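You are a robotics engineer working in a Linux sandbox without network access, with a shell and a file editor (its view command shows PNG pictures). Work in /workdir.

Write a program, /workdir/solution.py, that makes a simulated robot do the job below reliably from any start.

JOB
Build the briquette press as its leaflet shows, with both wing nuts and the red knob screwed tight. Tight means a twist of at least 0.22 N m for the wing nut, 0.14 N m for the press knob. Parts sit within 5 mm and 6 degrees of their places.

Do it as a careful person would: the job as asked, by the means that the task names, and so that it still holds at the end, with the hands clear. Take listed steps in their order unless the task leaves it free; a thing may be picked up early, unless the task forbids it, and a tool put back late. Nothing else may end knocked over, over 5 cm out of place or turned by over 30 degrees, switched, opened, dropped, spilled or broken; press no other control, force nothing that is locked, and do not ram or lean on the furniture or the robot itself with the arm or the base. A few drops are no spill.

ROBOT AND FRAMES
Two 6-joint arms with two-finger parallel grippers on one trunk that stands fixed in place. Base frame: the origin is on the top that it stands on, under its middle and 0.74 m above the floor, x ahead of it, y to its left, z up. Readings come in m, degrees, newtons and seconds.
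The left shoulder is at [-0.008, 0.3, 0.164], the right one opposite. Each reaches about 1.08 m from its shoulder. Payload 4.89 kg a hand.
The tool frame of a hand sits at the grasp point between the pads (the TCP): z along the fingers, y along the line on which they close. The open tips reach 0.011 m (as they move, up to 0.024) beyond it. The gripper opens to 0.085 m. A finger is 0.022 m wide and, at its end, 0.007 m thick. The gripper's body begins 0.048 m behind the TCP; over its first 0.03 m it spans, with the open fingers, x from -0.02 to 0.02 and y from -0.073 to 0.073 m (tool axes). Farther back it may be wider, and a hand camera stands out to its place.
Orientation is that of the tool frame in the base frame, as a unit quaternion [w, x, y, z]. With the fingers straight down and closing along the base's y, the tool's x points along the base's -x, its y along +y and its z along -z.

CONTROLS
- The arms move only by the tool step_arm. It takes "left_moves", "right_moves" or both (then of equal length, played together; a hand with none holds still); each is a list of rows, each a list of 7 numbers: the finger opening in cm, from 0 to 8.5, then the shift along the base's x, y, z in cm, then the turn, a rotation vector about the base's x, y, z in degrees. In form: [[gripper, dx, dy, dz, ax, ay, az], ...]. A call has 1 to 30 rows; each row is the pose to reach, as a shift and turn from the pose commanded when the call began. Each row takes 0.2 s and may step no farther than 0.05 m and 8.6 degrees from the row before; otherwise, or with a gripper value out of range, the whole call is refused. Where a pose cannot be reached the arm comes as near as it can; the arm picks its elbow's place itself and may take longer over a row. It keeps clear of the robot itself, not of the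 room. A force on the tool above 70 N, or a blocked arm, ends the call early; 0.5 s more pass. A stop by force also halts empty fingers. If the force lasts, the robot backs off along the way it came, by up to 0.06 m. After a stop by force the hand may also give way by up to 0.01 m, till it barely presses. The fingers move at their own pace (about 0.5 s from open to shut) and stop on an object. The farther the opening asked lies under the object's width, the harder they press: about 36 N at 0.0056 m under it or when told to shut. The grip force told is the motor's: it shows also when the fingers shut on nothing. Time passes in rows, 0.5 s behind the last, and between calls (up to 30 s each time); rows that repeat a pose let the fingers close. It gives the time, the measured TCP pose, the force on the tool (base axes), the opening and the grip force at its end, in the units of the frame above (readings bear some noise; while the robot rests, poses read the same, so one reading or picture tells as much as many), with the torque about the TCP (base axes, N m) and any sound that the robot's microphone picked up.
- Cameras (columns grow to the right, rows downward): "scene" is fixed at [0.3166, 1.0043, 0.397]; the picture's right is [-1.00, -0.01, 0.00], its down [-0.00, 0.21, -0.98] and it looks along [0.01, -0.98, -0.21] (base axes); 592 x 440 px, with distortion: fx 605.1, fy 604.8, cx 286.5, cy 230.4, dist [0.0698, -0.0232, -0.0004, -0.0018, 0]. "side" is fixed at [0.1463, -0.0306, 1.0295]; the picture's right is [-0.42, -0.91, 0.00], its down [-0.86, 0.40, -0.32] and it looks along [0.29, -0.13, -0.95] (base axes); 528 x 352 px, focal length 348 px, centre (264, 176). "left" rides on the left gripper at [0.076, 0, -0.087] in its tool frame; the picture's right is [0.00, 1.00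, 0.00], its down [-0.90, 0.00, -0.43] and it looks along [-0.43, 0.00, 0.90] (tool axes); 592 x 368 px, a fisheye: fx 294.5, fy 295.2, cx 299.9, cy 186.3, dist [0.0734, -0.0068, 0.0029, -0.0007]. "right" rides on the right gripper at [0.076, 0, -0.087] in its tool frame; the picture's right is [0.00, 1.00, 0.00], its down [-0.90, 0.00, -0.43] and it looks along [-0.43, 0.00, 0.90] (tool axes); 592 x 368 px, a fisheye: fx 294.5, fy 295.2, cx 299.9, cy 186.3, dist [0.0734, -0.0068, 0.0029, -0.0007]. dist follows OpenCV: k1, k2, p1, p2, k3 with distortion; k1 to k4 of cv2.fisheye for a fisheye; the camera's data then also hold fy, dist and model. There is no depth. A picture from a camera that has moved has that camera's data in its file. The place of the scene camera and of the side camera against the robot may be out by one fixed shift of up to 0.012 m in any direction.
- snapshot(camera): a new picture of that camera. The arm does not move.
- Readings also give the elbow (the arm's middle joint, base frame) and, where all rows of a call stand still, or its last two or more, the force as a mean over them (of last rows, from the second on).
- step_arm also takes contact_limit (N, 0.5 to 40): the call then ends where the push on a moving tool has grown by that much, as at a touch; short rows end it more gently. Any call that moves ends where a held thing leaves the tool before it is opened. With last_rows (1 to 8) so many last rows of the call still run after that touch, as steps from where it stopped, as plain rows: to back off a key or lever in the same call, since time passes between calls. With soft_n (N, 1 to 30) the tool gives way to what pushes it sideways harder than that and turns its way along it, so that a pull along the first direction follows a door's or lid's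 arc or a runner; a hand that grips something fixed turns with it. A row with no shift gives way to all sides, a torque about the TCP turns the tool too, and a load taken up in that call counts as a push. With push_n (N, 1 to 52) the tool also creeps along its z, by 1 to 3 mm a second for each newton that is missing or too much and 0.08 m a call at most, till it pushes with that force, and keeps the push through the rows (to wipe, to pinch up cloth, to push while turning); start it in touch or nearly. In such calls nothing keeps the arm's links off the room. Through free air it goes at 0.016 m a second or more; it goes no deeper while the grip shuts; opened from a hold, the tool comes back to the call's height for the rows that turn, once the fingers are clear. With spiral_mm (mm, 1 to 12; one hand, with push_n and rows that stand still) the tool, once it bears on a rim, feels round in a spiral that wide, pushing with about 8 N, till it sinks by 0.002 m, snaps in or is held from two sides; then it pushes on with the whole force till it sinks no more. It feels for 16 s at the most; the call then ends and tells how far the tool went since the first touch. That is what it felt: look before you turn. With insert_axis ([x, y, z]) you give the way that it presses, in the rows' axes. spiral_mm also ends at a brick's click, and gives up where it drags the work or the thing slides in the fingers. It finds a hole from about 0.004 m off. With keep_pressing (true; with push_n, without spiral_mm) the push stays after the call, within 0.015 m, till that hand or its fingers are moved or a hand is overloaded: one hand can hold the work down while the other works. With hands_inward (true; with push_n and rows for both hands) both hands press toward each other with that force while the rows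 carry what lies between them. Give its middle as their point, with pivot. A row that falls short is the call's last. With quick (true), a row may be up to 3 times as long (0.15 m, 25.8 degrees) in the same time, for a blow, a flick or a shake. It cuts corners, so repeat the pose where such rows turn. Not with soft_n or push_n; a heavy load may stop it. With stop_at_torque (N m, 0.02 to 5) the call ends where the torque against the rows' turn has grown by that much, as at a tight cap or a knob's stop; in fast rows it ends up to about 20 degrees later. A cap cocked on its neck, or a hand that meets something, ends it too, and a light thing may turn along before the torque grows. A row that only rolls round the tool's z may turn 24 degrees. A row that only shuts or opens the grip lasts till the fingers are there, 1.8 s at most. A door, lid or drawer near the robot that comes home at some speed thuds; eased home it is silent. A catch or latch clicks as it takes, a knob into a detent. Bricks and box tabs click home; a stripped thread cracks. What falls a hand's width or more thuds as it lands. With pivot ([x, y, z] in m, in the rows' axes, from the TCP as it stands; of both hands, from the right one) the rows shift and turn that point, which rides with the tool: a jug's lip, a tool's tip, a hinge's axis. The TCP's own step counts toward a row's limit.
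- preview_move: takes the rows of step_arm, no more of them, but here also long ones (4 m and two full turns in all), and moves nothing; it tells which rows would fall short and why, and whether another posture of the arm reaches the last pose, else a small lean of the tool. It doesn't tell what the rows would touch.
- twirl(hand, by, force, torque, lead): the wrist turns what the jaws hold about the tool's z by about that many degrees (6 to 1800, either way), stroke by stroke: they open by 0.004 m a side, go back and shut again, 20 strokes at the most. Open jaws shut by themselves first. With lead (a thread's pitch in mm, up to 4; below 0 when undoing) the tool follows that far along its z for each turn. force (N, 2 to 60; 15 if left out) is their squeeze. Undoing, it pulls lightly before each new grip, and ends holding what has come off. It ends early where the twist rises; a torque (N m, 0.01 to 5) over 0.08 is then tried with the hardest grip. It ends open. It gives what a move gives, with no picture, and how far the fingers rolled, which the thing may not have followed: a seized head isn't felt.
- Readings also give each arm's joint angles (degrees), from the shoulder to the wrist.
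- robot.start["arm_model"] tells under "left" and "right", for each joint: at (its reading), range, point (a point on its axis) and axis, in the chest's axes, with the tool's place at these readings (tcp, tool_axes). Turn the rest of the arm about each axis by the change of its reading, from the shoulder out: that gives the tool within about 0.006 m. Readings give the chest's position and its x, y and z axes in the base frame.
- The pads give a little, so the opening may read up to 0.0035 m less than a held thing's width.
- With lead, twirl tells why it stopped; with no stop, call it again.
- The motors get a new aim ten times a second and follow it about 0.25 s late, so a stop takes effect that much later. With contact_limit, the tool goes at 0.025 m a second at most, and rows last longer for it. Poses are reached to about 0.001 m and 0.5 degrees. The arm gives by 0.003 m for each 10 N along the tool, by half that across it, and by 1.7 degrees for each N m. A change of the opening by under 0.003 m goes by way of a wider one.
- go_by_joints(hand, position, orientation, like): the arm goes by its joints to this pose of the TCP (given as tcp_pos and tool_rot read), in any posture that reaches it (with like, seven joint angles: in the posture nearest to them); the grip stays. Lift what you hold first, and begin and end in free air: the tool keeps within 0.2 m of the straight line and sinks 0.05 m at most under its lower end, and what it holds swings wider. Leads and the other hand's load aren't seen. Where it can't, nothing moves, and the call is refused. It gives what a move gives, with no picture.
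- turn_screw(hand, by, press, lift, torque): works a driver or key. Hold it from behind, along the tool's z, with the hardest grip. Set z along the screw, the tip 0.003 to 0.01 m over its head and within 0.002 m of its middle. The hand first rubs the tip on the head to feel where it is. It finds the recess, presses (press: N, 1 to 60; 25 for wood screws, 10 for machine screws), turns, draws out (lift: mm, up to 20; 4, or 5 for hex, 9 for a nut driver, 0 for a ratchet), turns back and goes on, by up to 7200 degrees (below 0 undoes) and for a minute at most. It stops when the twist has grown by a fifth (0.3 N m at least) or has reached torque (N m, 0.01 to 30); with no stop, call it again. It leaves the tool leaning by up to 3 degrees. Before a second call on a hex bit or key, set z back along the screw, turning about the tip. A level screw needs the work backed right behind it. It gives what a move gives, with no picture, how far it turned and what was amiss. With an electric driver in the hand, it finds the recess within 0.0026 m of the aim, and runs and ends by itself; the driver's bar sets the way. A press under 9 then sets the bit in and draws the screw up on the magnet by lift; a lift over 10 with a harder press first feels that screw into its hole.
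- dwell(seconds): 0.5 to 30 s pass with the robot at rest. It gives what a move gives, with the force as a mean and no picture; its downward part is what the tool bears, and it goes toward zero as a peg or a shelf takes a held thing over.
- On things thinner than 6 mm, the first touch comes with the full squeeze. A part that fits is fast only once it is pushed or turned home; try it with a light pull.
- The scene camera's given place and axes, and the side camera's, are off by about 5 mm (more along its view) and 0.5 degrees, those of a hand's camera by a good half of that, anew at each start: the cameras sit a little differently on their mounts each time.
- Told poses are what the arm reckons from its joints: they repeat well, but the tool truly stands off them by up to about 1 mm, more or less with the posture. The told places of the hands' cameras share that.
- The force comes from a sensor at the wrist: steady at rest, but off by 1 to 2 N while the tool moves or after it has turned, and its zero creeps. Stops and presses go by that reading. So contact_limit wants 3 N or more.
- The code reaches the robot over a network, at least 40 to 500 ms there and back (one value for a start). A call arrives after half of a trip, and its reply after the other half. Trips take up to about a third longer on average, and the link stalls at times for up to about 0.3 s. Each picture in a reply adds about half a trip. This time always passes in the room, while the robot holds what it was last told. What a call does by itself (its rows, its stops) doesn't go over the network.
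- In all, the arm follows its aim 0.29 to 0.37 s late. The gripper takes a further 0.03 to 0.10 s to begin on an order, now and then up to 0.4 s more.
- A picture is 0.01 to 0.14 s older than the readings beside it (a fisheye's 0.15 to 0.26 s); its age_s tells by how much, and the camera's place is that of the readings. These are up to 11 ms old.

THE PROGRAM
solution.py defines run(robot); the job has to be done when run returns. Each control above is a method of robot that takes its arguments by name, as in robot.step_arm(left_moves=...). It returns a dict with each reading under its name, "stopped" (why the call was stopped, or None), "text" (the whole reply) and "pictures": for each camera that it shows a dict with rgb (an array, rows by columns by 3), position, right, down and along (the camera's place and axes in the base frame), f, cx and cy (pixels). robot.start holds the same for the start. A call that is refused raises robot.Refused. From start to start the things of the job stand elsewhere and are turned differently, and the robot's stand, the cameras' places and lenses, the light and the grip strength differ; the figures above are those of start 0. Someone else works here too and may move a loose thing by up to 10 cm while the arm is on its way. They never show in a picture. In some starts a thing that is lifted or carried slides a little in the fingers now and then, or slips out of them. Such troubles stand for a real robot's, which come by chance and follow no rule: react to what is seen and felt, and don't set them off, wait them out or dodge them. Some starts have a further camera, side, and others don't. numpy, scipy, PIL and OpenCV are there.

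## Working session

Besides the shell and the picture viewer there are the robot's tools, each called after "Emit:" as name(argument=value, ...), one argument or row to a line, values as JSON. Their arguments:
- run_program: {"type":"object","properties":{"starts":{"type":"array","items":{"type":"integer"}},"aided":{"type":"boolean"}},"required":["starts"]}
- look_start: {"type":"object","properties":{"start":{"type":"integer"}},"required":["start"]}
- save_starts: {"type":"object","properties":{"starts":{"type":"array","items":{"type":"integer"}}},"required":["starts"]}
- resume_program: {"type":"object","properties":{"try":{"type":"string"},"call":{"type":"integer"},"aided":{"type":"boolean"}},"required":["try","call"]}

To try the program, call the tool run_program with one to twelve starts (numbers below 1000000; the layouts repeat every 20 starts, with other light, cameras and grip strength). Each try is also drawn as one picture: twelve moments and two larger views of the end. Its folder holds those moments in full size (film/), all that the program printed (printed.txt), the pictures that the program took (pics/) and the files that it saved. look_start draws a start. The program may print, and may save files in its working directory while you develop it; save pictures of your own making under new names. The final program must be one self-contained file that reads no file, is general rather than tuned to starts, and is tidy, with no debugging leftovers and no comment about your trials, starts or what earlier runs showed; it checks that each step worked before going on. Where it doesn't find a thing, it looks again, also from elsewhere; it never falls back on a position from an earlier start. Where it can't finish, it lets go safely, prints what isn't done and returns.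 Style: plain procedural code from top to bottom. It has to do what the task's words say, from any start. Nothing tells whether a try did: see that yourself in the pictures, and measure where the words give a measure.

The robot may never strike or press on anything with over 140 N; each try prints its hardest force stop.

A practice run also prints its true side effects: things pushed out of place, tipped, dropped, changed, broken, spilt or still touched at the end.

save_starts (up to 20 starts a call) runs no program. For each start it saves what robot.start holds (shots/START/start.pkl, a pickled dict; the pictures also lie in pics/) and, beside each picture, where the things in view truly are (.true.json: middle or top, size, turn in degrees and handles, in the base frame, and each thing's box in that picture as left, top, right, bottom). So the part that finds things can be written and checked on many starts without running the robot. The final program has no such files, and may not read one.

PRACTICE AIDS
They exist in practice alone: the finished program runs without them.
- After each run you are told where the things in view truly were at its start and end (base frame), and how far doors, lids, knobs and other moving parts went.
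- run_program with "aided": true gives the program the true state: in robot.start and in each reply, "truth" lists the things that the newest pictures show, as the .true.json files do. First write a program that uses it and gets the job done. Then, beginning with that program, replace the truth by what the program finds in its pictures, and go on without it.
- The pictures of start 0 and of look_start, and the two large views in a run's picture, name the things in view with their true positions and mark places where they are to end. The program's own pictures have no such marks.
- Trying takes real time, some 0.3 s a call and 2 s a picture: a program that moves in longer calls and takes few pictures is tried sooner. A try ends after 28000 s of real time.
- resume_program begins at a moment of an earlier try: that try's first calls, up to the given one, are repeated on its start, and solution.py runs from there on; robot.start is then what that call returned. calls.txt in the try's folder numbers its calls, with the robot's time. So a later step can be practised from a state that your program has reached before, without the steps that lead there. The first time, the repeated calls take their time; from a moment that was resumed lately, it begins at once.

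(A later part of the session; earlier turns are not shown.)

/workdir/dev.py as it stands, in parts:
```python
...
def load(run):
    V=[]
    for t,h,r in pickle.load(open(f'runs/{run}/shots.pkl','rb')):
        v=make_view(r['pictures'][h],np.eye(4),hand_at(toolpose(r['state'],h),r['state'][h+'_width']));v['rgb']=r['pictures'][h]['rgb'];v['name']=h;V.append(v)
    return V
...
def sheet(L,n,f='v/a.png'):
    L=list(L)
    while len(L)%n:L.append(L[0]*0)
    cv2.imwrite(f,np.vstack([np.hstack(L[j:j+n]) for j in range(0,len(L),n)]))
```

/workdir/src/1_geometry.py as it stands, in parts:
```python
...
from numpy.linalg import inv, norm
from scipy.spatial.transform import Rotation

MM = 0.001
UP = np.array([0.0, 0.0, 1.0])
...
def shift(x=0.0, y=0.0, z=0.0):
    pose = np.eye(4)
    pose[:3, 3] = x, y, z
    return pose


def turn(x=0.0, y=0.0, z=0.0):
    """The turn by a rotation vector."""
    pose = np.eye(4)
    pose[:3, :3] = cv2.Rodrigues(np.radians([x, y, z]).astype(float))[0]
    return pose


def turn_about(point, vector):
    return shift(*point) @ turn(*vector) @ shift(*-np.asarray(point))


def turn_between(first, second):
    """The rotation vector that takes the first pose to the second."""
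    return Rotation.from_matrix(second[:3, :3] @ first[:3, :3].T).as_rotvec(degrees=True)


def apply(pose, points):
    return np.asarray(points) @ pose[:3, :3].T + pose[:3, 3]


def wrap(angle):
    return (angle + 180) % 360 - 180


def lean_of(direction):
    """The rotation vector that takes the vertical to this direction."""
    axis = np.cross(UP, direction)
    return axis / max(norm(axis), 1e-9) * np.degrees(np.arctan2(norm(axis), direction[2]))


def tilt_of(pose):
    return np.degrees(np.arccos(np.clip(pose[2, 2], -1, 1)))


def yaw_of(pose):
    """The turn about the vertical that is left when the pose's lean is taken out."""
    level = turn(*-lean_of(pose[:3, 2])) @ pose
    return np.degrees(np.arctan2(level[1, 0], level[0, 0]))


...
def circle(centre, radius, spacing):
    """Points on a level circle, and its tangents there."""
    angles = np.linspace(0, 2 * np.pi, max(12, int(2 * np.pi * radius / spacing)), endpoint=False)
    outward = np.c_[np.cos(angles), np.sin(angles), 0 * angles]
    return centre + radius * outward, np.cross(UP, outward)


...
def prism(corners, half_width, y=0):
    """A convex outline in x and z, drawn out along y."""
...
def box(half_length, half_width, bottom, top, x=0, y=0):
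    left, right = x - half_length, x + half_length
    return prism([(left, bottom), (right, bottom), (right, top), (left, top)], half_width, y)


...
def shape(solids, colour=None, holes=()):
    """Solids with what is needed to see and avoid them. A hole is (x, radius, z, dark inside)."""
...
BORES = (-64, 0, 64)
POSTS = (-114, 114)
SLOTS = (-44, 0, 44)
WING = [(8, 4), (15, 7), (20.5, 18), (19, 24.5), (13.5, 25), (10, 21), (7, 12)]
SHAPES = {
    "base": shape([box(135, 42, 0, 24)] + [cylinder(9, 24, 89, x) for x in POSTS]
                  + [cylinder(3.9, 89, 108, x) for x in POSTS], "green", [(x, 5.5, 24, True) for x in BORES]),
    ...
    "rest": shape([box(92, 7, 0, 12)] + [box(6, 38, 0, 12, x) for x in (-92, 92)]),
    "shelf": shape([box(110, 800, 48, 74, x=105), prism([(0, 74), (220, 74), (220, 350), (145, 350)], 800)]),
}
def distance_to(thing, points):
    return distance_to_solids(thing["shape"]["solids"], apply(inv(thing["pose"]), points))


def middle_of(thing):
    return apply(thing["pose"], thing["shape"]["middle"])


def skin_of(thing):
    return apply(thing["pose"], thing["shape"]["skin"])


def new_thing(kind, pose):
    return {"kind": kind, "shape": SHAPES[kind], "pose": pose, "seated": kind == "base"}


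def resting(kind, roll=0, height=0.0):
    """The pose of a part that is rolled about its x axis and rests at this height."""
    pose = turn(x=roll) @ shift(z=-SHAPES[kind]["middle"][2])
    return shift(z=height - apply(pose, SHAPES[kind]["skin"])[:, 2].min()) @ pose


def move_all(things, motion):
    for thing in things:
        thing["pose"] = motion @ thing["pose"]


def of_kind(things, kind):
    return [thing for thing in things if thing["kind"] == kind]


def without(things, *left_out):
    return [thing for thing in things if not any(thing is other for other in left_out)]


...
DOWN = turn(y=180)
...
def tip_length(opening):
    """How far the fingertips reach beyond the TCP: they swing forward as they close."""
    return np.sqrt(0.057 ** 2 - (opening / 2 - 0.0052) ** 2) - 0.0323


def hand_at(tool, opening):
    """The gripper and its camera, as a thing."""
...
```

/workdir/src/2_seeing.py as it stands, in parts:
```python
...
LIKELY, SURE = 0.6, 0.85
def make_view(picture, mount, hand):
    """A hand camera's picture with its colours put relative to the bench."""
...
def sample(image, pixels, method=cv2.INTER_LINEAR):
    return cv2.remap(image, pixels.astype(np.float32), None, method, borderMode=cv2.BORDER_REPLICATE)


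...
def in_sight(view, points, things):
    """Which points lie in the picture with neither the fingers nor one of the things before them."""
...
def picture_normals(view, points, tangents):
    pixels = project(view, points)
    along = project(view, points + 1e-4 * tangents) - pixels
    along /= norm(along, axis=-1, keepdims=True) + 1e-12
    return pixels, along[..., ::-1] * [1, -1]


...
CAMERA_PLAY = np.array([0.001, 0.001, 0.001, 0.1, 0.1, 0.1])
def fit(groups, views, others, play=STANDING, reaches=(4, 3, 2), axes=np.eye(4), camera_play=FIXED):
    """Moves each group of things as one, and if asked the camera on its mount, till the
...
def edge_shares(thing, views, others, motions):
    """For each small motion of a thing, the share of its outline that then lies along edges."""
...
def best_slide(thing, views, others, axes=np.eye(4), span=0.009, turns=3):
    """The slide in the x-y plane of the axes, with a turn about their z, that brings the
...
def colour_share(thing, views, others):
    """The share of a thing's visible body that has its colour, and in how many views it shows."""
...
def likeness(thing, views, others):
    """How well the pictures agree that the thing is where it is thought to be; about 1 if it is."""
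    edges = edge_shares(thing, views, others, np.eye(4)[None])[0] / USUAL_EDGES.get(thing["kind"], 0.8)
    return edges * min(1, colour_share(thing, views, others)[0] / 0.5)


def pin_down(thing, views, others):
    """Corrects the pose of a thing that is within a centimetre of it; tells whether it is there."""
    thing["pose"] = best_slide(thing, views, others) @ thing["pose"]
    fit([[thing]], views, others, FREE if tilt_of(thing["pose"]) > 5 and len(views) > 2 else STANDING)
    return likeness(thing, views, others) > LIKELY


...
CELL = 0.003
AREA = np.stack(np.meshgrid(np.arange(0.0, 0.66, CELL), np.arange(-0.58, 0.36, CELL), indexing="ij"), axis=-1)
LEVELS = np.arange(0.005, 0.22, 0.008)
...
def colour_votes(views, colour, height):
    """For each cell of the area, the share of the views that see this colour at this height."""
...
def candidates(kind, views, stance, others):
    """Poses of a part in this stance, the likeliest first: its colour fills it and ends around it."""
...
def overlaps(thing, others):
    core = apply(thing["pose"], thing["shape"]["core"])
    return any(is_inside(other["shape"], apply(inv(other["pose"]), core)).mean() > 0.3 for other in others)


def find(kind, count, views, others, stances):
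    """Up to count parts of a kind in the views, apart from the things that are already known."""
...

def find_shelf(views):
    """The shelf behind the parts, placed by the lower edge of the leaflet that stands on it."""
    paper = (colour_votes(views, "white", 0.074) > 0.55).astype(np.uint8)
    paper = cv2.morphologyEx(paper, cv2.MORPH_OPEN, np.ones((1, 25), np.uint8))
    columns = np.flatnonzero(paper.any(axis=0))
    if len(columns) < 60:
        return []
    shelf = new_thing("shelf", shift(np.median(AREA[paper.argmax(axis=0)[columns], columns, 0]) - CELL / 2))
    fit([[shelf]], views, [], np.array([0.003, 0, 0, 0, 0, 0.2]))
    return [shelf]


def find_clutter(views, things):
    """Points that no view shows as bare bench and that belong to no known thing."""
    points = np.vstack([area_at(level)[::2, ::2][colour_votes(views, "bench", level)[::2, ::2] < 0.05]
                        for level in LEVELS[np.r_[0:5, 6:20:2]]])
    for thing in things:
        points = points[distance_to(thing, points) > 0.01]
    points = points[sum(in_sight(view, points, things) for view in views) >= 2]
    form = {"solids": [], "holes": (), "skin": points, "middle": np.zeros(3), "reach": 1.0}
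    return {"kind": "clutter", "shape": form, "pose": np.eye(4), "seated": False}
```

View /workdir/v/a.png

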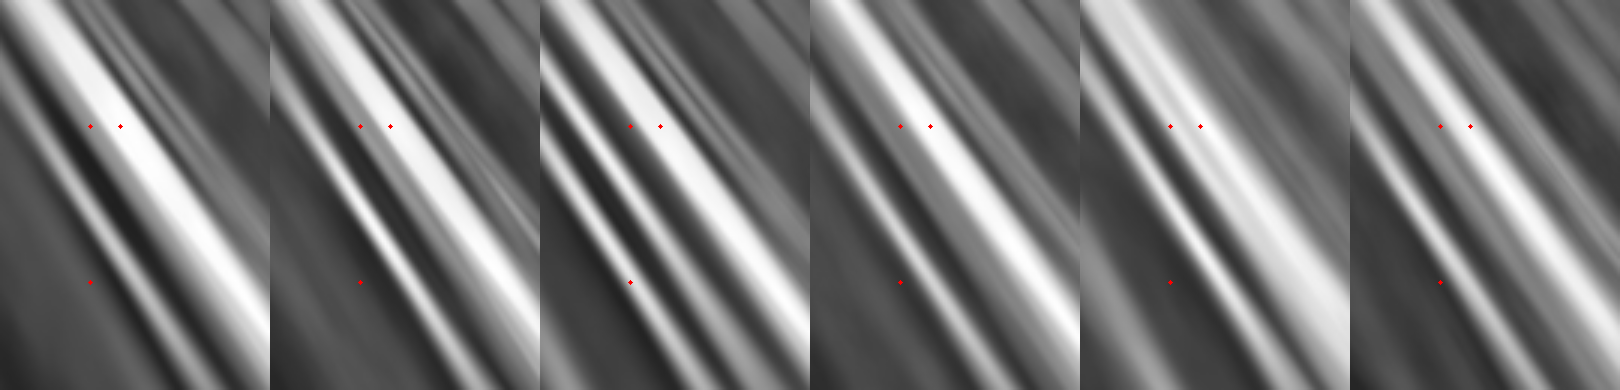

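View /workdir/v/b.png

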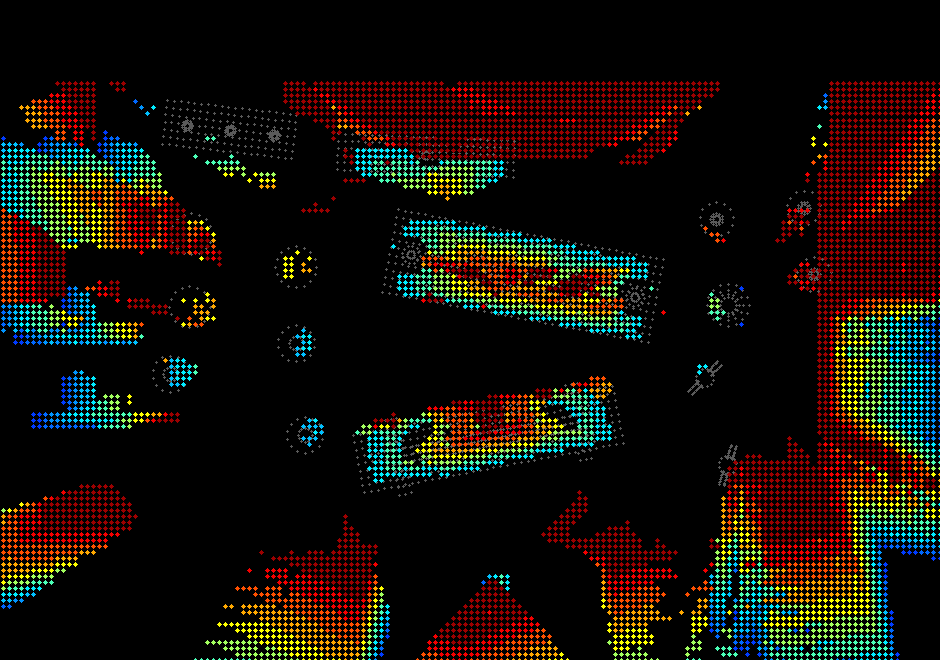

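```bash
cd /workdir && cat > t_shelf2.py <<'E'
from dev import *
V=load('004_start0')
for v,c in zip(V,pickle.load(open('v/cams004.pkl','rb'))): v['camera']=c
xs=np.arange(520,590,.5);zs=np.arange(20,100,.5);X,Z=np.meshgrid(xs,zs);L=[]
for ys in (np.arange(.1,.3,.02),np.arange(-.25,0,.02),np.arange(-.47,-.38,.01)):
    E=np.zeros(X.shape)
    for v in V[:22]+V[27:]:
        for y in ys:
            if not in_sight(v,np.array([[.54,y,.05],[.56,y,.07]]),[]).all():continue
            P=np.dstack([X*MM,X*0+y,Z*MM]);px,n=picture_normals(v,P,np.array([0,1.,0]))
            E+=np.minimum(.12,norm(sample(v['detail'],px+.6*n)-sample(v['detail'],px-.6*n),axis=2))/norm(v['camera'][:3,3]-[.55,y,.06])**2
    im=cv2.resize(((E/E.max())**2*255).astype(np.uint8)[::-1],None,fx=4,fy=4);im=cv2.cvtColor(im,cv2.COLOR_GRAY2BGR)
    for x in range(530,590,10):
        for z in range(30,100,10):cv2.circle(im,(int((x-520)*8),int((100-z)*8)),1,(0,0,255),-1)
    L.append(im)
    M=(E==cv2.dilate(E,np.ones((15,15))))&(E>.6*E.max());print(list(zip(X[M],Z[M],(E[M]/E.max()).round(2))))
sheet(L,3)
E
python t_shelf2.py | sed 's/np.float64//g'
```

```text
[((554.0), (41.0), (0.61)), ((546.0), (54.0), (0.83)), ((545.5), (68.0), (1.0))]
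[((582.0), (22.0), (0.6)), ((575.0), (32.0), (0.61)), ((584.0), (32.5), (0.71)), ((576.0), (44.0), (0.7)), ((563.5), (50.0), (0.75)), ((544.5), (55.5), (0.86)), ((566.5), (57.5), (0.72)), ((548.5), (74.0), (1.0)), ((552.5), (80.5), (0.9))]
[((566.5), (26.0), (0.63)), ((572.0), (33.0), (0.61)), ((568.5), (38.0), (0.61)), ((557.0), (44.5), (0.73)), ((544.5), (55.5), (0.96)), ((545.0), (68.5), (1.0)), ((520.0), (72.5), (0.63)), ((535.5), (74.5), (0.78)), ((527.5), (80.0), (0.69)), ((520.0), (85.0), (0.63)), ((528.5), (89.0), (0.66))]
```

View /workdir/v/a.png

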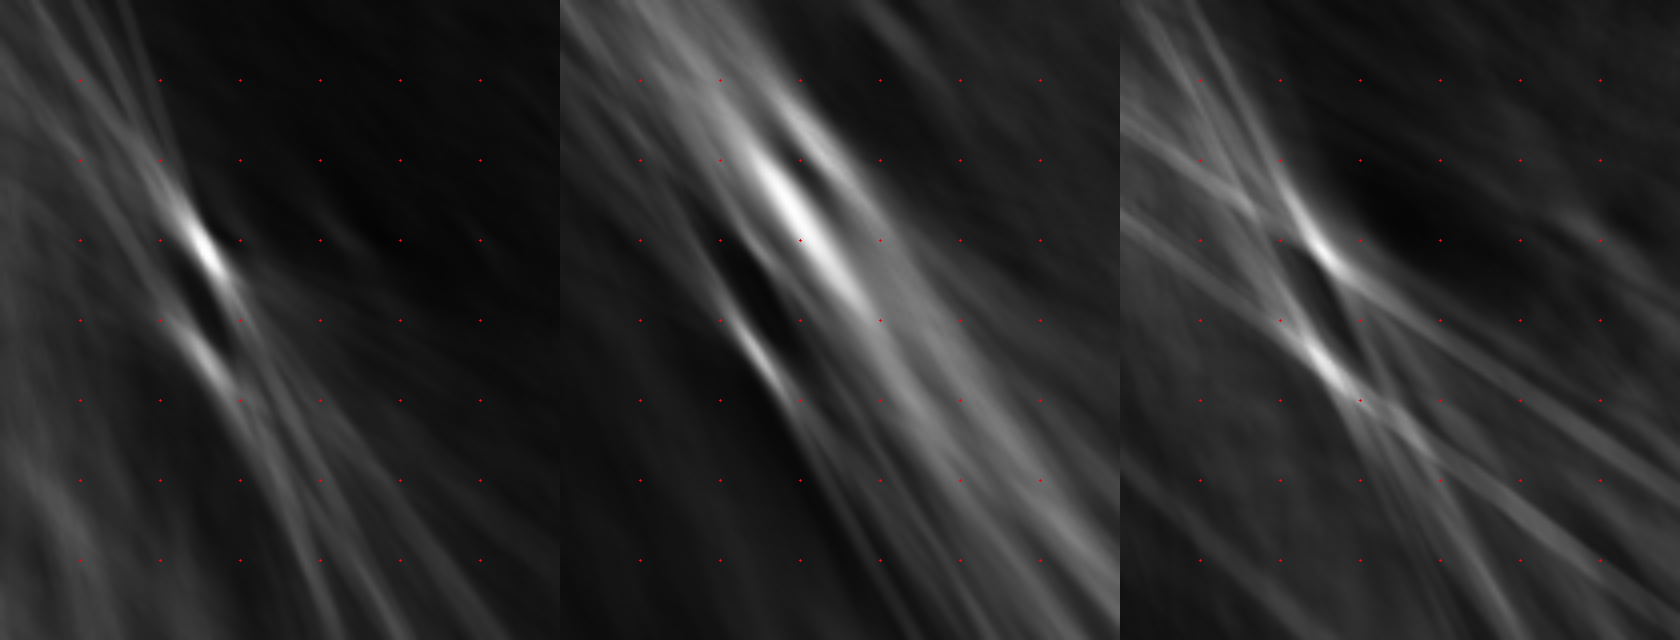

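```bash
cd /workdir && python - <<'E'
p='/workdir/src/1_geometry.py';s=open(p).read()
s=s.replace('''    "shelf": shape([box(110, 800, 48, 74, x=105), prism([(0, 74), (220, 74), (220, 350), (145, 350)], 800)]),''','''    "shelf": shape([box(110, 800, 54, 68, x=110), {**prism(LEAFLET, 800), "edges": []}]),''')
s=s.replace('''SHAPES = {
    "base"''','''LEAFLET = [(4, 68), (220, 68), (220, 350), (150, 350)]
SHAPES = {
    "base"''',1)
open(p,'w').write(s)
p='/workdir/src/2_seeing.py';s=open(p).read()
a=s.index("def find_shelf(")
s=s[:a]+'''def find_shelf(views):
    """The shelf behind the parts, sought just before the leaflet that stands on it."""
    paper = (colour_votes(views, "white", 0.068) > 0.55).astype(np.uint8)
    paper = cv2.morphologyEx(paper, cv2.MORPH_OPEN, np.ones((1, 25), np.uint8))
    columns = np.flatnonzero(paper.any(axis=0))
    if len(columns) < 60:
        return []
    shelf = new_thing("shelf", shift(np.median(AREA[paper.argmax(axis=0)[columns], columns, 0]) - 0.01))
    slides = np.array([shift(x * MM) for x in range(-9, 10)])
    move_all([shelf], slides[edge_shares(shelf, views, [], slides).argmax()])
    return [shelf]


def find_clutter(views, things):
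    """Where no view shows bare bench and no known thing stands, something low is taken to lie."""
    covered = cv2.morphologyEx((colour_votes(views, "bench", LEVELS[0]) < 0.1).astype(np.uint8),
                               cv2.MORPH_OPEN, np.ones((3, 3), np.uint8))
    heights = np.minimum(0.04, 2.5 * CELL * cv2.distanceTransform(covered, cv2.DIST_L2, 3))
    tops = np.dstack([AREA, heights])[::2, ::2][covered[::2, ::2] > 0]
    for thing in things:
        tops = tops[distance_to(thing, tops * [1, 1, 0] + 0.012 * UP) > 0.012]
    tops = tops[sum(in_sight(view, tops * [1, 1, 0], things) for view in views) >= 2]
    form = {"solids": [], "holes": (), "skin": np.vstack([tops, tops * [1, 1, 0.3]]), "middle": np.zeros(3), "reach": 1}
    return {"kind": "clutter", "shape": form, "pose": np.eye(4), "seated": False}
'''
open(p,'w').write(s)
E
cat > src/3_room.py <<'E'


# ---------------------------------------------------------------- room to move

UPPER_ARM, FOREARM, WRIST_LINK, TOOL_LENGTH = 0.425, 0.392, 0.1, 0.242
MOST_ROLL = 165
TRUNK = np.array([[0, 0, 0.04, 0.065], [0, 0.04, 0.12, 0.05], [0, -0.04, 0.12, 0.05]])


def posture(hand, tool):
    """How the arm stands for this tool pose: its heading, its wrist's roll and its links as
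    balls (x, y, z, radius). None where it cannot reach."""
    root, offset = hand["root"], hand["offset"]
    wrist = apply(tool, [0, 0, -TOOL_LENGTH])
    x, y, _ = wrist - root
    heading = np.arctan2(y, x) - np.arcsin(np.clip(offset / np.hypot(x, y), -1, 1))
    ahead = np.array([np.cos(heading), np.sin(heading), 0])
    aside = np.cross(UP, ahead)
    outward = np.cross(tool[:3, 2], aside)
    outward /= norm(outward) + 1e-9
    bend = wrist - WRIST_LINK * outward
    far, high = (bend - root) @ ahead, (bend - root)[2]
    span = np.hypot(far, high)
    if far < 0.06 or not 0.135 < span < 0.79:
        return None
    pitch = np.arctan2(high, far) + np.arccos((UPPER_ARM ** 2 + span ** 2 - FOREARM ** 2) / (2 * UPPER_ARM * span))
    elbow = root + UPPER_ARM * (np.cos(pitch) * ahead + np.sin(pitch) * UP)
    aside *= offset
    near_links = [(root - 0.15 * UP, root, 0.075), (root, root + 1.15 * aside, 0.066),
                  (root + aside, elbow + aside, 0.046)]
    far_links = [(elbow, bend - aside, 0.04), (bend - 1.2 * aside, bend, 0.05),
                 (bend - 0.02 * outward, wrist, 0.05), (wrist, wrist + 0.06 * tool[:3, 2], 0.042)]
    near, far = [np.vstack([np.linspace([*start, radius], [*end, radius], 2 + int(norm(end - start) / 0.03))
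                            for start, end, radius in links]) for links in (near_links, far_links)]
    roll = np.arctan2(np.cross(outward, tool[:3, 0]) @ tool[:3, 2], -outward @ tool[:3, 0])
    return {"heading": np.degrees(heading), "roll": np.degrees(roll), "near": np.vstack([near, TRUNK]), "far": far}


def gap(mover, things, most=0.03):
    """The least distance between one thing and the others, counted up to most."""
    middle, reach = middle_of(mover), mover["shape"]["reach"] + most
    for thing in things:
        if thing["kind"] == "shelf":
            most = min(most, distance_to(thing, skin_of(mover)).min())
        elif norm(middle_of(thing) - middle) < reach + thing["shape"]["reach"]:
            skin = skin_of(thing)
            most = distance_to(mover, skin[norm(skin - middle, axis=1) < reach]).min(initial=most)
    return most


def gap_to_links(thing, balls):
    return (distance_to(thing, balls[:, :3]) - balls[:, 3]).min() - 0.01


def room_at(hand, tool, opening, things, load=None):
    """The room left around the arm, the hand and what it holds; below zero where they collide."""
    arm = posture(hand, tool)
    if arm is None or abs(arm["roll"]) > MOST_ROLL:
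        return -1
    movers = [hand_at(tool, opening)]
    if load:
        movers.append({**load["part"], "pose": tool @ inv(load["grasp"])})
    behind_pads = np.vstack([solid["skin"] for solid in movers[0]["shape"]["solids"][4:]])
    gaps = [apply(movers[0]["pose"], behind_pads)[:, 2].min(), (arm["far"][:, 2] - arm["far"][:, 3]).min() - 0.04]
    gaps += [min(gap(mover, things), gap_to_links(mover, arm["near"])) for mover in movers]
    lowest_link = gaps[1] + 0.01
    return min(gaps + [gap_to_links(thing, arm["far"]) for thing in things
                       if middle_of(thing)[2] + thing["shape"]["reach"] > lowest_link])


def room_above(hand, tool, opening, things):
    """The least room on the way straight down to a tool pose."""
    room = np.inf
    for height in (0, 0.02, 0.045, 0.08):
        room = min(room, room_at(hand, shift(z=height) @ tool, opening, things))
        if room < 0:
            break
    return room


def glide(hand, start, end, stride=0.04, swing=8.0):
    """Poses on the straight way between two tool poses, turning the way that the wrist can."""
    leans = [lean_of(-pose[:3, 2]) for pose in (start, end)]
    yaw = yaw_of(start @ DOWN)
    change = wrap(yaw_of(end @ DOWN) - yaw)
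    arms = posture(hand, start), posture(hand, end)
    if all(arms):
        change += 360 * round((arms[1]["roll"] - arms[0]["roll"] - change) / 360)
    count = 1 + int(max(norm(end[:3, 3] - start[:3, 3]) / stride, (abs(change) + norm(leans[1] - leans[0])) / swing))
    return [shift(*start[:3, 3] + share * (end[:3, 3] - start[:3, 3]))
            @ turn(*leans[0] + share * (leans[1] - leans[0])) @ turn(z=yaw + share * change) @ DOWN
            for share in np.arange(1, count + 1) / count]


def raised_to(tool, height):
    return shift(z=max(0, height - tool[2, 3])) @ tool


def route(hand, goal, things):
    """The corners of the lowest clear way to a tool pose: up, across and down."""
    start, load = hand["tool"], hand["load"]
    opening = max(hand["width"], hand["opening"])
    routes = []
    for height in np.arange(min(start[2, 3], goal[2, 3], 0.3), 0.36, 0.015):
        corners = [raised_to(start, height), raised_to(goal, height), goal]
        room = np.inf
        for tool in glide(hand, *corners[:2], stride=0.02):
            room = min(room, room_at(hand, tool, opening, things, load))
            if room < -0.02:
                break
        if room > 0.012:
            return corners
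        routes.append((room + 0.01 * height, corners))
    return max(routes, key=lambda entry: entry[0])[1]
E
cat > src/4_planning.py <<'E'


# ---------------------------------------------------------------- choosing grips

# A grip is (width, turn about the part's axis, height of the gripped point, how far the
# fingertips reach past that point, lowest height that they may reach), in mm on the part.
GRIPS = {
    "pin": [(10, 90, 85, 14, 35)],
    "disc": [(36, 90, 8, 4.5, 2)],
    "pipe": [(41, 90, 58, 14, 2)],
    "plate": [(58, 0, 5, 11, -8)],
    "nut": [(18, 0, 8, 5.5, 2), (18, 18, 8, 5.5, 2), (18, -18, 8, 5.5, 2), (41, 90, 19, 8, 2)],
    "plunger": [(34, 90, 85, 15, 64)],
    "bar": [(36, 0, 13, 10, 2), (8, 90, 28, 4.5, 23.5), (8, 0, 28, 4.5, 23.5)],
    "knob": [(42, 90, 24, 14, 2)],
}
# The rolls about its x axis in which a part may lie after a fall, and how many the press has.
FALLEN = {"pin": [90], "disc": [90], "pipe": [90], "plate": [], "nut": [117, 180], "plunger": [90],
          "bar": [90], "knob": [90, 180]}
COUNTS = {"knob": 1, "plunger": 3, "bar": 1, "disc": 3, "pipe": 3, "nut": 2, "plate": 1, "pin": 3}
REVERSIBLE = ("pin", "disc", "pipe")
# The twist in N m to which the threaded parts are tightened.
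TWISTS = {"nut": 0.33, "knob": 0.21}
PAD_HALF_WIDTH = 0.011
FINGER_SLACK = 0.011
LEAST_ROOM, AMPLE_ROOM = 0.002, 0.01
MOST_LEAN = 66


def alike(kind, pose):
    """The poses in which a part looks the same as in this one."""
    flips = (0, 180) if kind in REVERSIBLE and tilt_of(pose) > 30 else (0,)
    middle = SHAPES[kind]["middle"] * UP
    return [pose @ turn(z=spin) @ turn_about(middle, [flip, 0, 0])
            for spin in range(0, 360, 10 if SHAPES[kind]["round"] else 180) for flip in flips]


def grasp_for(grip, lean, kind, pose):
    """The tool's pose on a part, leaning about the line on which the fingers close, with the
    pads as far on as the surface under the part allows. None where that gives no hold."""
    _, spin, height, depth, floor = grip
    frame = turn(z=spin) @ shift(z=height * MM) @ turn(y=lean) @ DOWN
    placed = pose @ frame
    if abs(placed[2, 1]) > 0.15 + 0.15 * abs(pose[2, 2]) or tilt_of(placed @ DOWN) > MOST_LEAN:
        return None
    ground = apply(pose, SHAPES[kind]["skin"])[:, 2].min() + 1.5 * MM
    across = np.arange(-8, 9) * MM
    past = np.full(len(across), depth * MM)
    for upward, above in ((frame[2], (height - floor) * MM), (placed[2], placed[2, 3] - ground)):
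        if upward[2] < -0.2:
            past = np.minimum(past, (above + upward[0] * across - PAD_HALF_WIDTH * abs(upward[0])) / -upward[2])
    hold = np.minimum(past, PAD_HALF_WIDTH - abs(across)) - 0.05 * abs(across)
    best = hold.argmax()
    return frame @ shift(across[best], 0, past[best] - tip_length(grip[0] * MM)) if hold[best] > 1.5 * MM else None


def roomiest(hand, options, opening, things):
    """Of options that each have a tool pose and a cost, the cheapest once lack of room is counted."""
    best = None
    for option in sorted(options, key=lambda entry: entry["cost"]):
        if best and option["cost"] >= best["cost"]:
            break
        room = room_above(hand, option["tool"], opening, things)
        cost = option["cost"] + 8 * max(0, 1 - room / AMPLE_ROOM)
        if room > LEAST_ROOM and (not best or cost < best["cost"]):
            best = {**option, "cost": cost}
    return best


def turning_cost(hand, first, second):
    arms = posture(hand, first), posture(hand, second)
    return abs(arms[1]["roll"] - arms[0]["roll"]) / 150 + abs(arms[1]["roll"]) / 300 if all(arms) else 3


def picks(hand, part, things, leans):
    """For each of the part's grips and each lean, the best way to take hold of it, if any."""
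    kind = part["kind"]
    for lean, grip in product(leans, GRIPS[kind]):
        options = []
        for pose in alike(kind, part["pose"]):
            grasp = grasp_for(grip, lean, kind, pose)
            if grasp is not None:
                tool = pose @ grasp
                cost = turning_cost(hand, hand["tool"], tool) + 20 * abs(tool[2, 1]) + tilt_of(tool @ DOWN) / 10
                if not any(np.allclose(tool, failed, atol=0.04) for failed in hand["out of reach"]):
                    options.append({"part": part, "variant": inv(part["pose"]) @ pose, "grasp": grasp, "tool": tool,
                                    "width": grip[0] * MM, "cost": cost + 2 * GRIPS[kind].index(grip)})
        pick = roomiest(hand, options, grip[0] * MM + FINGER_SLACK, without(things, part))
        if pick:
            yield pick


def with_placing(hand, pick, goals, things):
    """The pick, completed by the best of these poses for the part, each given with a cost."""
    options = [{"goal": goal, "tool": goal @ pick["grasp"], "cost": cost} for cost, goal in goals]
    options = [option for option in options
               if abs(option["tool"][2, 1]) < 0.1 and tilt_of(option["tool"] @ DOWN) < MOST_LEAN]
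    for option in options:
        option["cost"] += turning_cost(hand, pick["tool"], option["tool"]) + tilt_of(option["tool"] @ DOWN) ** 2 / 600
    placing = roomiest(hand, options, pick["width"] + FINGER_SLACK, without(things, pick["part"]))
    return placing and {**pick, "goal": placing["goal"], "cost": pick["cost"] + placing["cost"]}


def cheapest(plans):
    return min(filter(None, plans), key=lambda plan: plan["cost"], default=None)


def plan_fitting(hand, parts, seat, things):
    """The best way to take one of these parts straight to its seat."""
    kind = parts[0]["kind"]
    goals = [(0, seat @ turn(z=spin)) for spin in range(0, 360, 180 if kind in ("plate", "bar") else 10)]
    for leans in ([0],) if kind in TWISTS else ([0], [-15, 15, -30, 30], [-45, 45, -60, 60]):
        plan = cheapest(with_placing(hand, pick, goals, things) for part in parts
                        for pick in picks(hand, part, things, leans)
                        if kind not in TWISTS or pick["width"] == GRIPS[kind][0][0] * MM)
        if plan:
            return plan
    return None


def free_places(hand, part, roll, things):
    """Poses, each with a cost, in which the part could rest on bare bench with room around it."""
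    others = without(things, part)
    taken = np.vstack([skin_of(thing)[:, :2] for thing in others if thing["kind"] != "shelf"])
    shelf_edge = min(shelf["pose"][0, 3] for shelf in of_kind(things, "shelf"))
    nearest = cKDTree(taken)
    places = []
    for spot in AREA[40:-40:8, 30:-50:8].reshape(-1, 2):
        for yaw in range(0, 360, 30) if norm(spot - hand["root"][:2]) > 0.28 else ():
            pose = shift(*spot) @ turn(z=yaw) @ resting(part["kind"], roll)
            footprint = apply(pose, part["shape"]["skin"][::5])[:, :2]
            room = min(nearest.query(footprint)[0].min(), shelf_edge - 0.02 - footprint[:, 0].max())
            if room > 0.022:
                places.append((10 * norm(spot - part["pose"][:2, 3]) + 100 * max(0, 0.05 - room), pose))
    return sorted(places, key=lambda entry: entry[0])[:400]


def plan_shifting(hand, parts, things):
    """The best way to put one of these parts down upright, or else on its side, in a free place."""
    for roll, leans in ((0, range(-60, 61, 10)), (90, (-150, -135, -120, 120, 135, 150))):
        for part in parts:
            places = free_places(hand, part, roll, things)
            best_first = sorted(picks(hand, part, things, leans), key=lambda pick: pick["cost"])
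            plan = cheapest(islice(filter(None, (with_placing(hand, pick, places, things) for pick in best_first)), 4))
            if plan:
                return plan
    return None
E
cat > src/5_moving.py <<'E'


# ---------------------------------------------------------------- moving

WIDE_OPEN = 0.085
PARKED = {"left": shift(0.3, 0.68, 0.36) @ turn(z=40) @ DOWN, "right": shift(0.42, -0.52, 0.32) @ DOWN}


class Mishap(Exception):
    """A step did not work out; the text tells what was seen or felt."""


def note(hand, reply):
    side = hand["side"]
    w, x, y, z = reply[f"{side}_tool_rot"]
    hand["tool"] = shift(*reply[f"{side}_tcp_pos"])
    hand["tool"][:3, :3] = Rotation.from_quat([x, y, z, w]).as_matrix()
    hand["width"] = np.clip(reply[f"{side}_width"], 0, WIDE_OPEN)
    hand["twist"] = reply[f"{side}_wrist_torque"][2]
    return reply["stopped"]


def new_hand(robot, side):
    model = robot.start["arm_model"][side]
    joints = np.add(model["point"], robot.start["chest position"])
    hand = {"robot": robot, "side": side, "root": joints[0], "offset": (joints[5] - joints[0]) @ model["axis"][1],
            "opening": WIDE_OPEN, "mount": np.eye(4), "load": None, "out of reach": []}
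    note(hand, robot.start)
    return hand


def rows_for(hand, poses):
    return [[100 * hand["opening"], *100 * (pose[:3, 3] - hand["tool"][:3, 3]), *turn_between(hand["tool"], pose)]
            for pose in poses]


def play(hand, rows, **options):
    """Runs rows of step_arm and tells why they were stopped, if they were."""
    stopped = note(hand, hand["robot"].step_arm(**{f"{hand['side']}_moves": np.array(rows).tolist()}, **options))
    if hand["load"] and hand["opening"] == 0 and hand["width"] < hand["load"]["width"] - 0.005:
        raise Mishap("it left the fingers")
    return stopped


def in_reach(hand, tool):
    """Whether the arm can follow the way to this tool pose, coming down from above."""
    corners = [hand["tool"], raised_to(hand["tool"], 0.2), raised_to(tool, 0.2), tool]
    poses = [pose for start, end in zip(corners, corners[1:]) for pose in glide(hand, start, end, 0.2, 30)]
    reply = hand["robot"].preview_move(**{f"{hand['side']}_moves": np.array(rows_for(hand, poses)).tolist()})
    return "every row is in reach" in reply


def move(hand, *corners, stride=0.04):
    """Goes through the corners by straight lines and comes to rest at the last."""
    corners = [hand["tool"], *corners]
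    poses = [pose for start, end in zip(corners, corners[1:]) for pose in glide(hand, start, end, stride)]
    poses.append(corners[-1])
    while poses:
        turned = [norm(turn_between(hand["tool"], pose)) for pose in poses[:30]]
        count = next((index for index, angle in enumerate(turned) if index and angle > 170), 30)
        stopped = play(hand, rows_for(hand, poses[:count]))
        if stopped:
            raise Mishap(stopped)
        poses = poses[count:]
    if not np.allclose(hand["tool"][:3, 3], corners[-1][:3, 3], atol=0.008):
        hand["out of reach"].append(corners[-1])
        raise Mishap("the arm fell short")


def travel(hand, goal, things):
    move(hand, *route(hand, goal, things), stride=0.03 if hand["load"] else 0.045)


def feel_down(hand, tool, force=7):
    """Lowers the tool gently and tells how far above the pose it came to a halt."""
    play(hand, rows_for(hand, glide(hand, hand["tool"], tool, 0.0049)[:30]), contact_limit=force)
    return hand["tool"][2, 3] - tool[2, 3]


def set_fingers(hand, opening):
    hand["opening"] = min(opening, WIDE_OPEN)
    play(hand, rows_for(hand, [hand["tool"]]))


def look(hand):
    picture = hand["robot"].snapshot(camera=hand["side"])["pictures"][hand["side"]]
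    return make_view(picture, hand["mount"], hand_at(hand["tool"], hand["width"]))


# ---------------------------------------------------------------- looking round

# Where the hand looks over the bench from: x, y, z, yaw and tilt.
OUTLOOKS = [(0.38, -0.3, 0.25, -70, 10), (0.38, -0.34, 0.25, 0, 20), (0.46, -0.36, 0.25, 10, 0),
            (0.38, -0.34, 0.25, 85, 10), (0.38, -0.13, 0.26, 125, 10), (0.36, 0.04, 0.25, 75, 10),
            (0.3, 0.06, 0.25, 10, 15), (0.46, 0.09, 0.25, -10, 0), (0.38, 0.05, 0.25, -70, 10),
            (0.42, -0.13, 0.27, 0, 0)]


def look_from(hand, outlooks, things):
    hand["opening"] = WIDE_OPEN
    views = []
    for x, y, z, yaw, tilt in outlooks:
        travel(hand, shift(x, y, z) @ turn(z=yaw) @ turn(y=tilt) @ DOWN, things)
        views.append(look(hand))
    return views


def outlooks_over(hand, point):
    """Three outlooks on the bench round a point."""
    root = hand["root"][:2]
    offset = np.clip(point[:2], (0.2, -0.45), (0.46, 0.2)) - root
    x, y = root + offset * max(1, 0.33 / norm(offset))
    return [(x, y, 0.25, yaw, 10) for yaw in (-60, 5, 70)]


def assembly(things):
    """The base and what has been fitted to it."""
    return [thing for thing in things if thing["seated"]]


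def loose(things, kind):
    return [thing for thing in of_kind(things, kind) if not thing["seated"]]


def find_standing(views, things):
    """Adds the parts that are missing from the things and stand on the bench or their holders."""
    for kind, count in COUNTS.items():
        missing = count - len(of_kind(things, kind))
        if missing and kind == "pin":
            things[:] = without(things, *of_kind(things, "rack"))
            things += find("rack", 1, views, things, [resting("rack")])
            for rack, slot in product(of_kind(things, "rack"), SLOTS):
                pin = new_thing("pin", rack["pose"] @ shift(slot * MM, 0, 0.005))
                if len(of_kind(things, "pin")) < count and not overlaps(pin, of_kind(things, "pin")):
                    things += [pin] if pin_down(pin, views, things) else []
        elif missing:
            heights = (0.012, 0) if kind == "plate" else (0,)
            things += find(kind, missing, views, things, [resting(kind, 0, height) for height in heights])


def survey(hand):
    """Finds the things on the bench, and how the camera sits on its mount."""
    views = []
    for higher in (0, 0.04):
        views += look_from(hand, np.add(OUTLOOKS, [0, 0, higher, 300 * higher, 0]), [])
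        landmarks = [[new_thing(kind, pose)] for kind, height in (("base", 0), ("plate", 0.012))
                     for pose in islice(candidates(kind, views, resting(kind, 0, height), []), 1)]
        for view in views:
            view.update(camera=view["told"], levels={})
        fit(landmarks, views, [], reaches=(9, 7, 5, 3, 2, 1.5), camera_play=CAMERA_PLAY)
        things = [thing for thing, in landmarks if likeness(thing, views, []) > LIKELY] + find_shelf(views)
        things += [new_thing("rest", shift(z=-0.012) @ plate["pose"]) for plate in of_kind(things, "plate")]
        find_standing(views, things)
        if all(len(of_kind(things, kind)) == count for kind, count in {**COUNTS, "base": 1, "shelf": 1}.items()):
            break
    parts = [[thing] for thing in things if thing["shape"]["colour"]]
    fit(parts, views, things, reaches=(3, 2, 1.5), camera_play=CAMERA_PLAY)
    hand["mount"] = inv(views[0]["told"]) @ views[0]["camera"]
    return things + [find_clutter(views, things)]


def follow_base(views, things):
    """Brings the assembly to where the views show the base; tells whether they show it."""
    group = assembly(things)
    base, before = group[0], group[0]["pose"]
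    fit([group], views, things, reaches=(5, 3, 2))
    if likeness(base, views, things) > LIKELY:
        return True
    move_all(group, before @ inv(base["pose"]))
    for pose in islice(candidates("base", views, resting("base"), things), 1):
        if pose[:3, 0] @ before[:3, 0] < 0:
            pose = pose @ turn(z=180)
        move_all(group, pose @ inv(before))
        move_all(group, best_slide(base, views, things))
        fit([group], views, things)
        if likeness(base, views, things) > LIKELY:
            return True
        move_all(group, before @ inv(base["pose"]))
    return False


def take_stock(views, things):
    """Corrects the loose things that the views show, forgets those that are gone and seeks them anew."""
    follow_base(views, things)
    for thing in list(things):
        if thing["shape"].get("colour") and not thing["seated"] and colour_share(thing, views, things)[1] > 0.8:
            if not pin_down(thing, views, things):
                things[:] = without(things, thing)
    find_standing(views, things)
    surfaces = [0, 0.024] + [plate["pose"][2, 3] + 0.01 for plate in of_kind(things, "plate")]
    for kind, count in COUNTS.items():
        missing = count - len(of_kind(things, kind))
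        if missing:
            stances = [resting(kind, roll, height) for height in surfaces for roll in FALLEN[kind] + [0]]
            things += find(kind, missing, views, things, stances)


def search(hand, things, point):
    """Looks round a point and then, while any part is missing, over the whole bench."""
    views = []
    for outlooks in (outlooks_over(hand, point), OUTLOOKS):
        views += look_from(hand, outlooks, things)
        take_stock(views, things)
        if all(len(of_kind(things, kind)) == count for kind, count in COUNTS.items()):
            return
E
cat > src/6_handling.py <<'E'


# ---------------------------------------------------------------- handling parts

# In the jaws a part can slide along the pads and swing between them: play in the tool's axes.
IN_JAWS = np.array([0.001, 0.0003, 0.001, 0, 1, 0])


def hover_over(tool, part):
    """The pose above a grasp from which the part is looked at."""
    fingertips = skin_of(hand_at(tool, 0.04))[:, 2].min()
    return shift(z=max(skin_of(part)[:, 2].max() + 0.03, 0.09) - fingertips) @ tool


def pick_up(hand, plan, things):
    """Looks at the part once more, takes hold of it and lifts it clear."""
    part, opening = plan["part"], plan["width"] + FINGER_SLACK
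    if not in_reach(hand, plan["tool"]):
        hand["out of reach"].append(plan["tool"])
        return False
    hand["opening"] = opening
    travel(hand, hover_over(plan["tool"], part), things)
    if not pin_down(part, [look(hand)], things):
        things[:] = without(things, part)
        raise Mishap("it is not where it was seen before")
    tool = part["pose"] @ plan["variant"] @ plan["grasp"]
    if room_above(hand, tool, opening, without(things, part)) < 0:
        return False
    move(hand, raised_to(tool, hand["tool"][2, 3] - 0.01))
    if feel_down(hand, tool, force=5) > 0.003:
        raise Mishap("the fingers met something on the way down")
    set_fingers(hand, 0)
    if abs(hand["width"] - plan["width"]) > 0.004:
        raise Mishap("the fingers did not close on it")
    things[:] = without(things, part)
    hand["load"] = {"part": part, "grasp": inv(part["pose"] @ plan["variant"]) @ hand["tool"],
                    "width": hand["width"], "taken at": hand["tool"]}
    skin = skin_of(part)
    shelf = of_kind(things, "shelf")[0]
    under_shelf = apply(inv(shelf["pose"]), skin)[:, 0].max() + 0.008
    if under_shelf > 0 and skin[:, 2].max() < 0.054:
        move(hand, shift(z=0.006) @ tool, shift(-under_shelf, 0, 0.006) @ tool, stride=0.008)
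    if part["kind"] == "pin":
        move(hand, shift(z=0.045) @ hand["tool"], stride=0.015)
    return True


def check_load(hand, view, things):
    """Sees how the held part sits in the fingers."""
    load = hand["load"]
    part = load["part"]
    part["pose"] = hand["tool"] @ inv(load["grasp"])
    slid = {**part, "pose": best_slide(part, [view], things, hand["tool"] @ turn(x=90), 0.012, 5) @ part["pose"]}
    for guess in (part, slid):
        fit([[guess]], [view], things, IN_JAWS, axes=hand["tool"])
    if likeness(slid, [view], things) > likeness(part, [view], things) + 0.1:
        part["pose"] = slid["pose"]
    load["grasp"] = inv(part["pose"]) @ hand["tool"]


def let_go(hand, things):
    """Opens the fingers and lifts them clear of the part."""
    part = hand["load"]["part"]
    part["pose"] = hand["tool"] @ inv(hand["load"]["grasp"])
    hand["load"] = None
    things.append(part)
    set_fingers(hand, max(hand["opening"], hand["width"] + FINGER_SLACK))
    move(hand, hover_over(hand["tool"], part), stride=0.02)
    return part


def set_down(hand, goal, things):
    """Puts the held part down on the bench."""
    travel(hand, shift(z=0.025) @ goal @ hand["load"]["grasp"], things)
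    check_load(hand, look(hand), things)
    if feel_down(hand, shift(z=-0.003) @ goal @ hand["load"]["grasp"], force=4) > 0.012:
        raise Mishap("it met something above the bench")
    let_go(hand, things)["pose"] = goal


def lower_onto(hand, seat, entry, things):
    """Lines the held part up over its seat, which is given in the base's frame, and lowers it."""
    load, base = hand["load"], assembly(things)[0]
    kind = load["part"]["kind"]
    for attempt in range(4):
        above = raised_to(base["pose"] @ seat, entry + 0.016)
        travel(hand, above @ load["grasp"], things)
        view = look(hand)
        check_load(hand, view, things)
        if not follow_base([view], things + [load["part"]]):
            raise Mishap("the base is not where it was seen before")
        goal = base["pose"] @ seat
        for bar in of_kind(assembly(things), "bar"):
            fit([[bar]], [view], things + [load["part"]])
            goal[:2, 3] = bar["pose"][:2, 3]
        if norm(goal[:2, 3] - above[:2, 3]) > 0.006:
            continue
        move(hand, raised_to(goal, entry + 0.006) @ load["grasp"], stride=0.01)
        home = goal @ load["grasp"]
        feel_down(hand, shift(z=0 if kind == "disc" else -0.004) @ home)
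        if hand["tool"][2, 3] - home[2, 3] > 0.005 and attempt:
            play(hand, rows_for(hand, [hand["tool"]] * 2), push_n=8, spiral_mm=4, insert_axis=[0, 0, -1])
            home[:2, 3] = hand["tool"][:2, 3]
            feel_down(hand, home)
        if hand["tool"][2, 3] - home[2, 3] < 0.005:
            return
        move(hand, raised_to(hand["tool"], (above @ load["grasp"])[2, 3]), stride=0.01)
    raise Mishap("it does not go down onto its seat")


def seen_at(hand, part, seat, things):
    """Whether the part shows at its seat from where the hand is, or else from above."""
    for outlooks in (None, outlooks_over(hand, hand["tool"][:3, 3])):
        views = look_from(hand, outlooks, things) if outlooks else [look(hand)]
        follow_base(views, things)
        part["pose"] = expected = assembly(things)[0]["pose"] @ seat
        fit([[part]], views, things)
        if likeness(part, views, things) > LIKELY and norm(part["pose"][:3, 3] - expected[:3, 3]) < 0.004:
            return True
    return False


# ---------------------------------------------------------------- screwing

PITCH = 0.00125
THREAD_LENGTH = 0.008
CLEAR_OF_WINGS = 0.053


def roll_rows(hand, angle, sink=0.0, stride=22.5):
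    """Rows that turn the hand about the vertical while it sinks."""
    count = int(np.ceil(abs(angle) / stride))
    return [[100 * hand["opening"], 0, 0, -100 * sink * share, 0, 0, angle * share]
            for share in np.arange(1, count + 1) / count]


def regrip(hand, back):
    """Lets go, turns back by this angle and grips again. Gives the twist read with open fingers."""
    hand["opening"] = CLEAR_OF_WINGS
    play(hand, rows_for(hand, [hand["tool"]]) + roll_rows(hand, back))
    idle = hand["twist"]
    set_fingers(hand, 0)
    return idle


def tighten(hand, twist):
    """Turns on in small steps; tells whether the twist rose as far as asked."""
    idle = regrip(hand, 180 if posture(hand, hand["tool"])["roll"] < -60 else 0)
    for _ in range(30):
        rows = roll_rows(hand, -np.clip(15 * (twist - hand["twist"] + idle), 1, 4))
        play(hand, rows * 2)
        if hand["twist"] - idle >= twist:
            return True
    return False


def screw_down(hand, kind):
    """Runs the held part down its stud by half turns and tightens it."""
    first_turn = np.clip(posture(hand, hand["tool"])["roll"] + 120, 30, 270)
    play(hand, roll_rows(hand, -first_turn), push_n=5)
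    for stroke in range(24):
        regrip(hand, 180)
        sink = PITCH / 2 if stroke < 2 * THREAD_LENGTH / PITCH - 1 else 0
        if play(hand, roll_rows(hand, -180, sink, stride=18), stop_at_torque=0.12) and tighten(hand, TWISTS[kind]):
            return
    raise Mishap("it turns without getting tight")
E
cat > src/7_job.py <<'E'


# ---------------------------------------------------------------- the job

# The leaflet's steps: the part, its places along the base, and the heights of its foot where
# it is seated and where it first meets the assembly, in mm.
STEPS = [("pin", BORES, 4, 24), ("disc", BORES, 24, 104), ("pipe", BORES, 24, 104), ("plate", (0,), 89, 108),
         ("nut", POSTS, 99, 108), ("plunger", BORES, 40, 104), ("bar", (0,), 140, 152), ("knob", (0,), 162, 171)]
# How far above its seat the hand stops lowering a part: a disc is let go before the pin meets the palm.
STOP_SHORT = {"disc": 0.009, "nut": THREAD_LENGTH, "knob": THREAD_LENGTH}


def fit_part(hand, kind, seat, entry, things):
    """One try at fitting a part; where none can be gripped to suit, one is put down anew first."""
    base = assembly(things)[0]
    stop = base["pose"] @ shift(z=STOP_SHORT.get(kind, 0)) @ seat
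    parts = loose(things, kind)
    if not parts:
        raise Mishap("none is in sight")
    plan = plan_fitting(hand, parts, stop, things)
    if not plan:
        plan = plan_shifting(hand, parts, things)
        if not plan:
            raise Mishap("there is no room to grip it")
        if pick_up(hand, plan, things):
            set_down(hand, plan["goal"], things)
        return False
    if not pick_up(hand, plan, things):
        return False
    lower_onto(hand, inv(base["pose"]) @ plan["goal"], entry, things)
    if kind in TWISTS:
        screw_down(hand, kind)
    part = let_go(hand, things)
    if not seen_at(hand, part, seat @ turn(z=yaw_of(part["pose"]) - yaw_of(base["pose"])), things):
        raise Mishap("it does not show in its seat")
    part["seated"] = True
    return True


def free_hand(hand, things):
    """Puts back what the hand still holds, opens it and lifts it clear."""
    if hand["load"] and abs(hand["width"] - hand["load"]["width"]) < 0.005:
        move(hand, raised_to(hand["tool"], 0.25), stride=0.01)
        travel(hand, shift(z=0.05) @ hand["load"]["taken at"], things)
        feel_down(hand, hand["load"]["taken at"])
        let_go(hand, things)
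    hand["load"] = None
    if hand["opening"] == 0:
        set_fingers(hand, hand["width"] + FINGER_SLACK)
    move(hand, raised_to(hand["tool"], 0.25), stride=0.02)


def install(hand, kind, seat, entry, things):
    """Fits one part, starting afresh after each mishap; tells whether it is in."""
    trouble_at = None
    for _ in range(10):
        try:
            if trouble_at is not None:
                free_hand(hand, things)
                search(hand, things, trouble_at)
                trouble_at = None
            if fit_part(hand, kind, seat, entry, things):
                return True
        except (Mishap, hand["robot"].Refused) as mishap:
            print(f"Trouble with a {kind}: {mishap}.")
            trouble_at = hand["tool"][:3, 3]
    return False


def run(robot):
    idle_hand, hand = new_hand(robot, "left"), new_hand(robot, "right")
    move(idle_hand, raised_to(idle_hand["tool"], 0.33), shift(0.45, 0.4, 0.36) @ DOWN, PARKED["left"])
    things = survey(hand)
    to_do = [(kind, shift(x * MM, 0, seat * MM), entry * MM) for kind, places, seat, entry in STEPS for x in places]
    while to_do and install(hand, *to_do[0], things):
        to_do.pop(0)
    free_hand(hand, things)
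    travel(hand, PARKED["right"], things)
    if to_do:
        print("Not done:", ", ".join(kind for kind, _, _ in to_do))
    else:
        print("The press is built, with both wing nuts and the knob tight.")
E
sed -i 's/^from scipy.spatial.transform import Rotation/from scipy.spatial import cKDTree\nfrom scipy.spatial.transform import Rotation/' src/1_geometry.py; python -c "import dev"; wc -l src/*
```

```text
  262 src/1_geometry.py
  343 src/2_seeing.py
  114 src/3_room.py
  147 src/4_planning.py
  205 src/5_moving.py
  166 src/6_handling.py
   82 src/7_job.py
 1319 total
```

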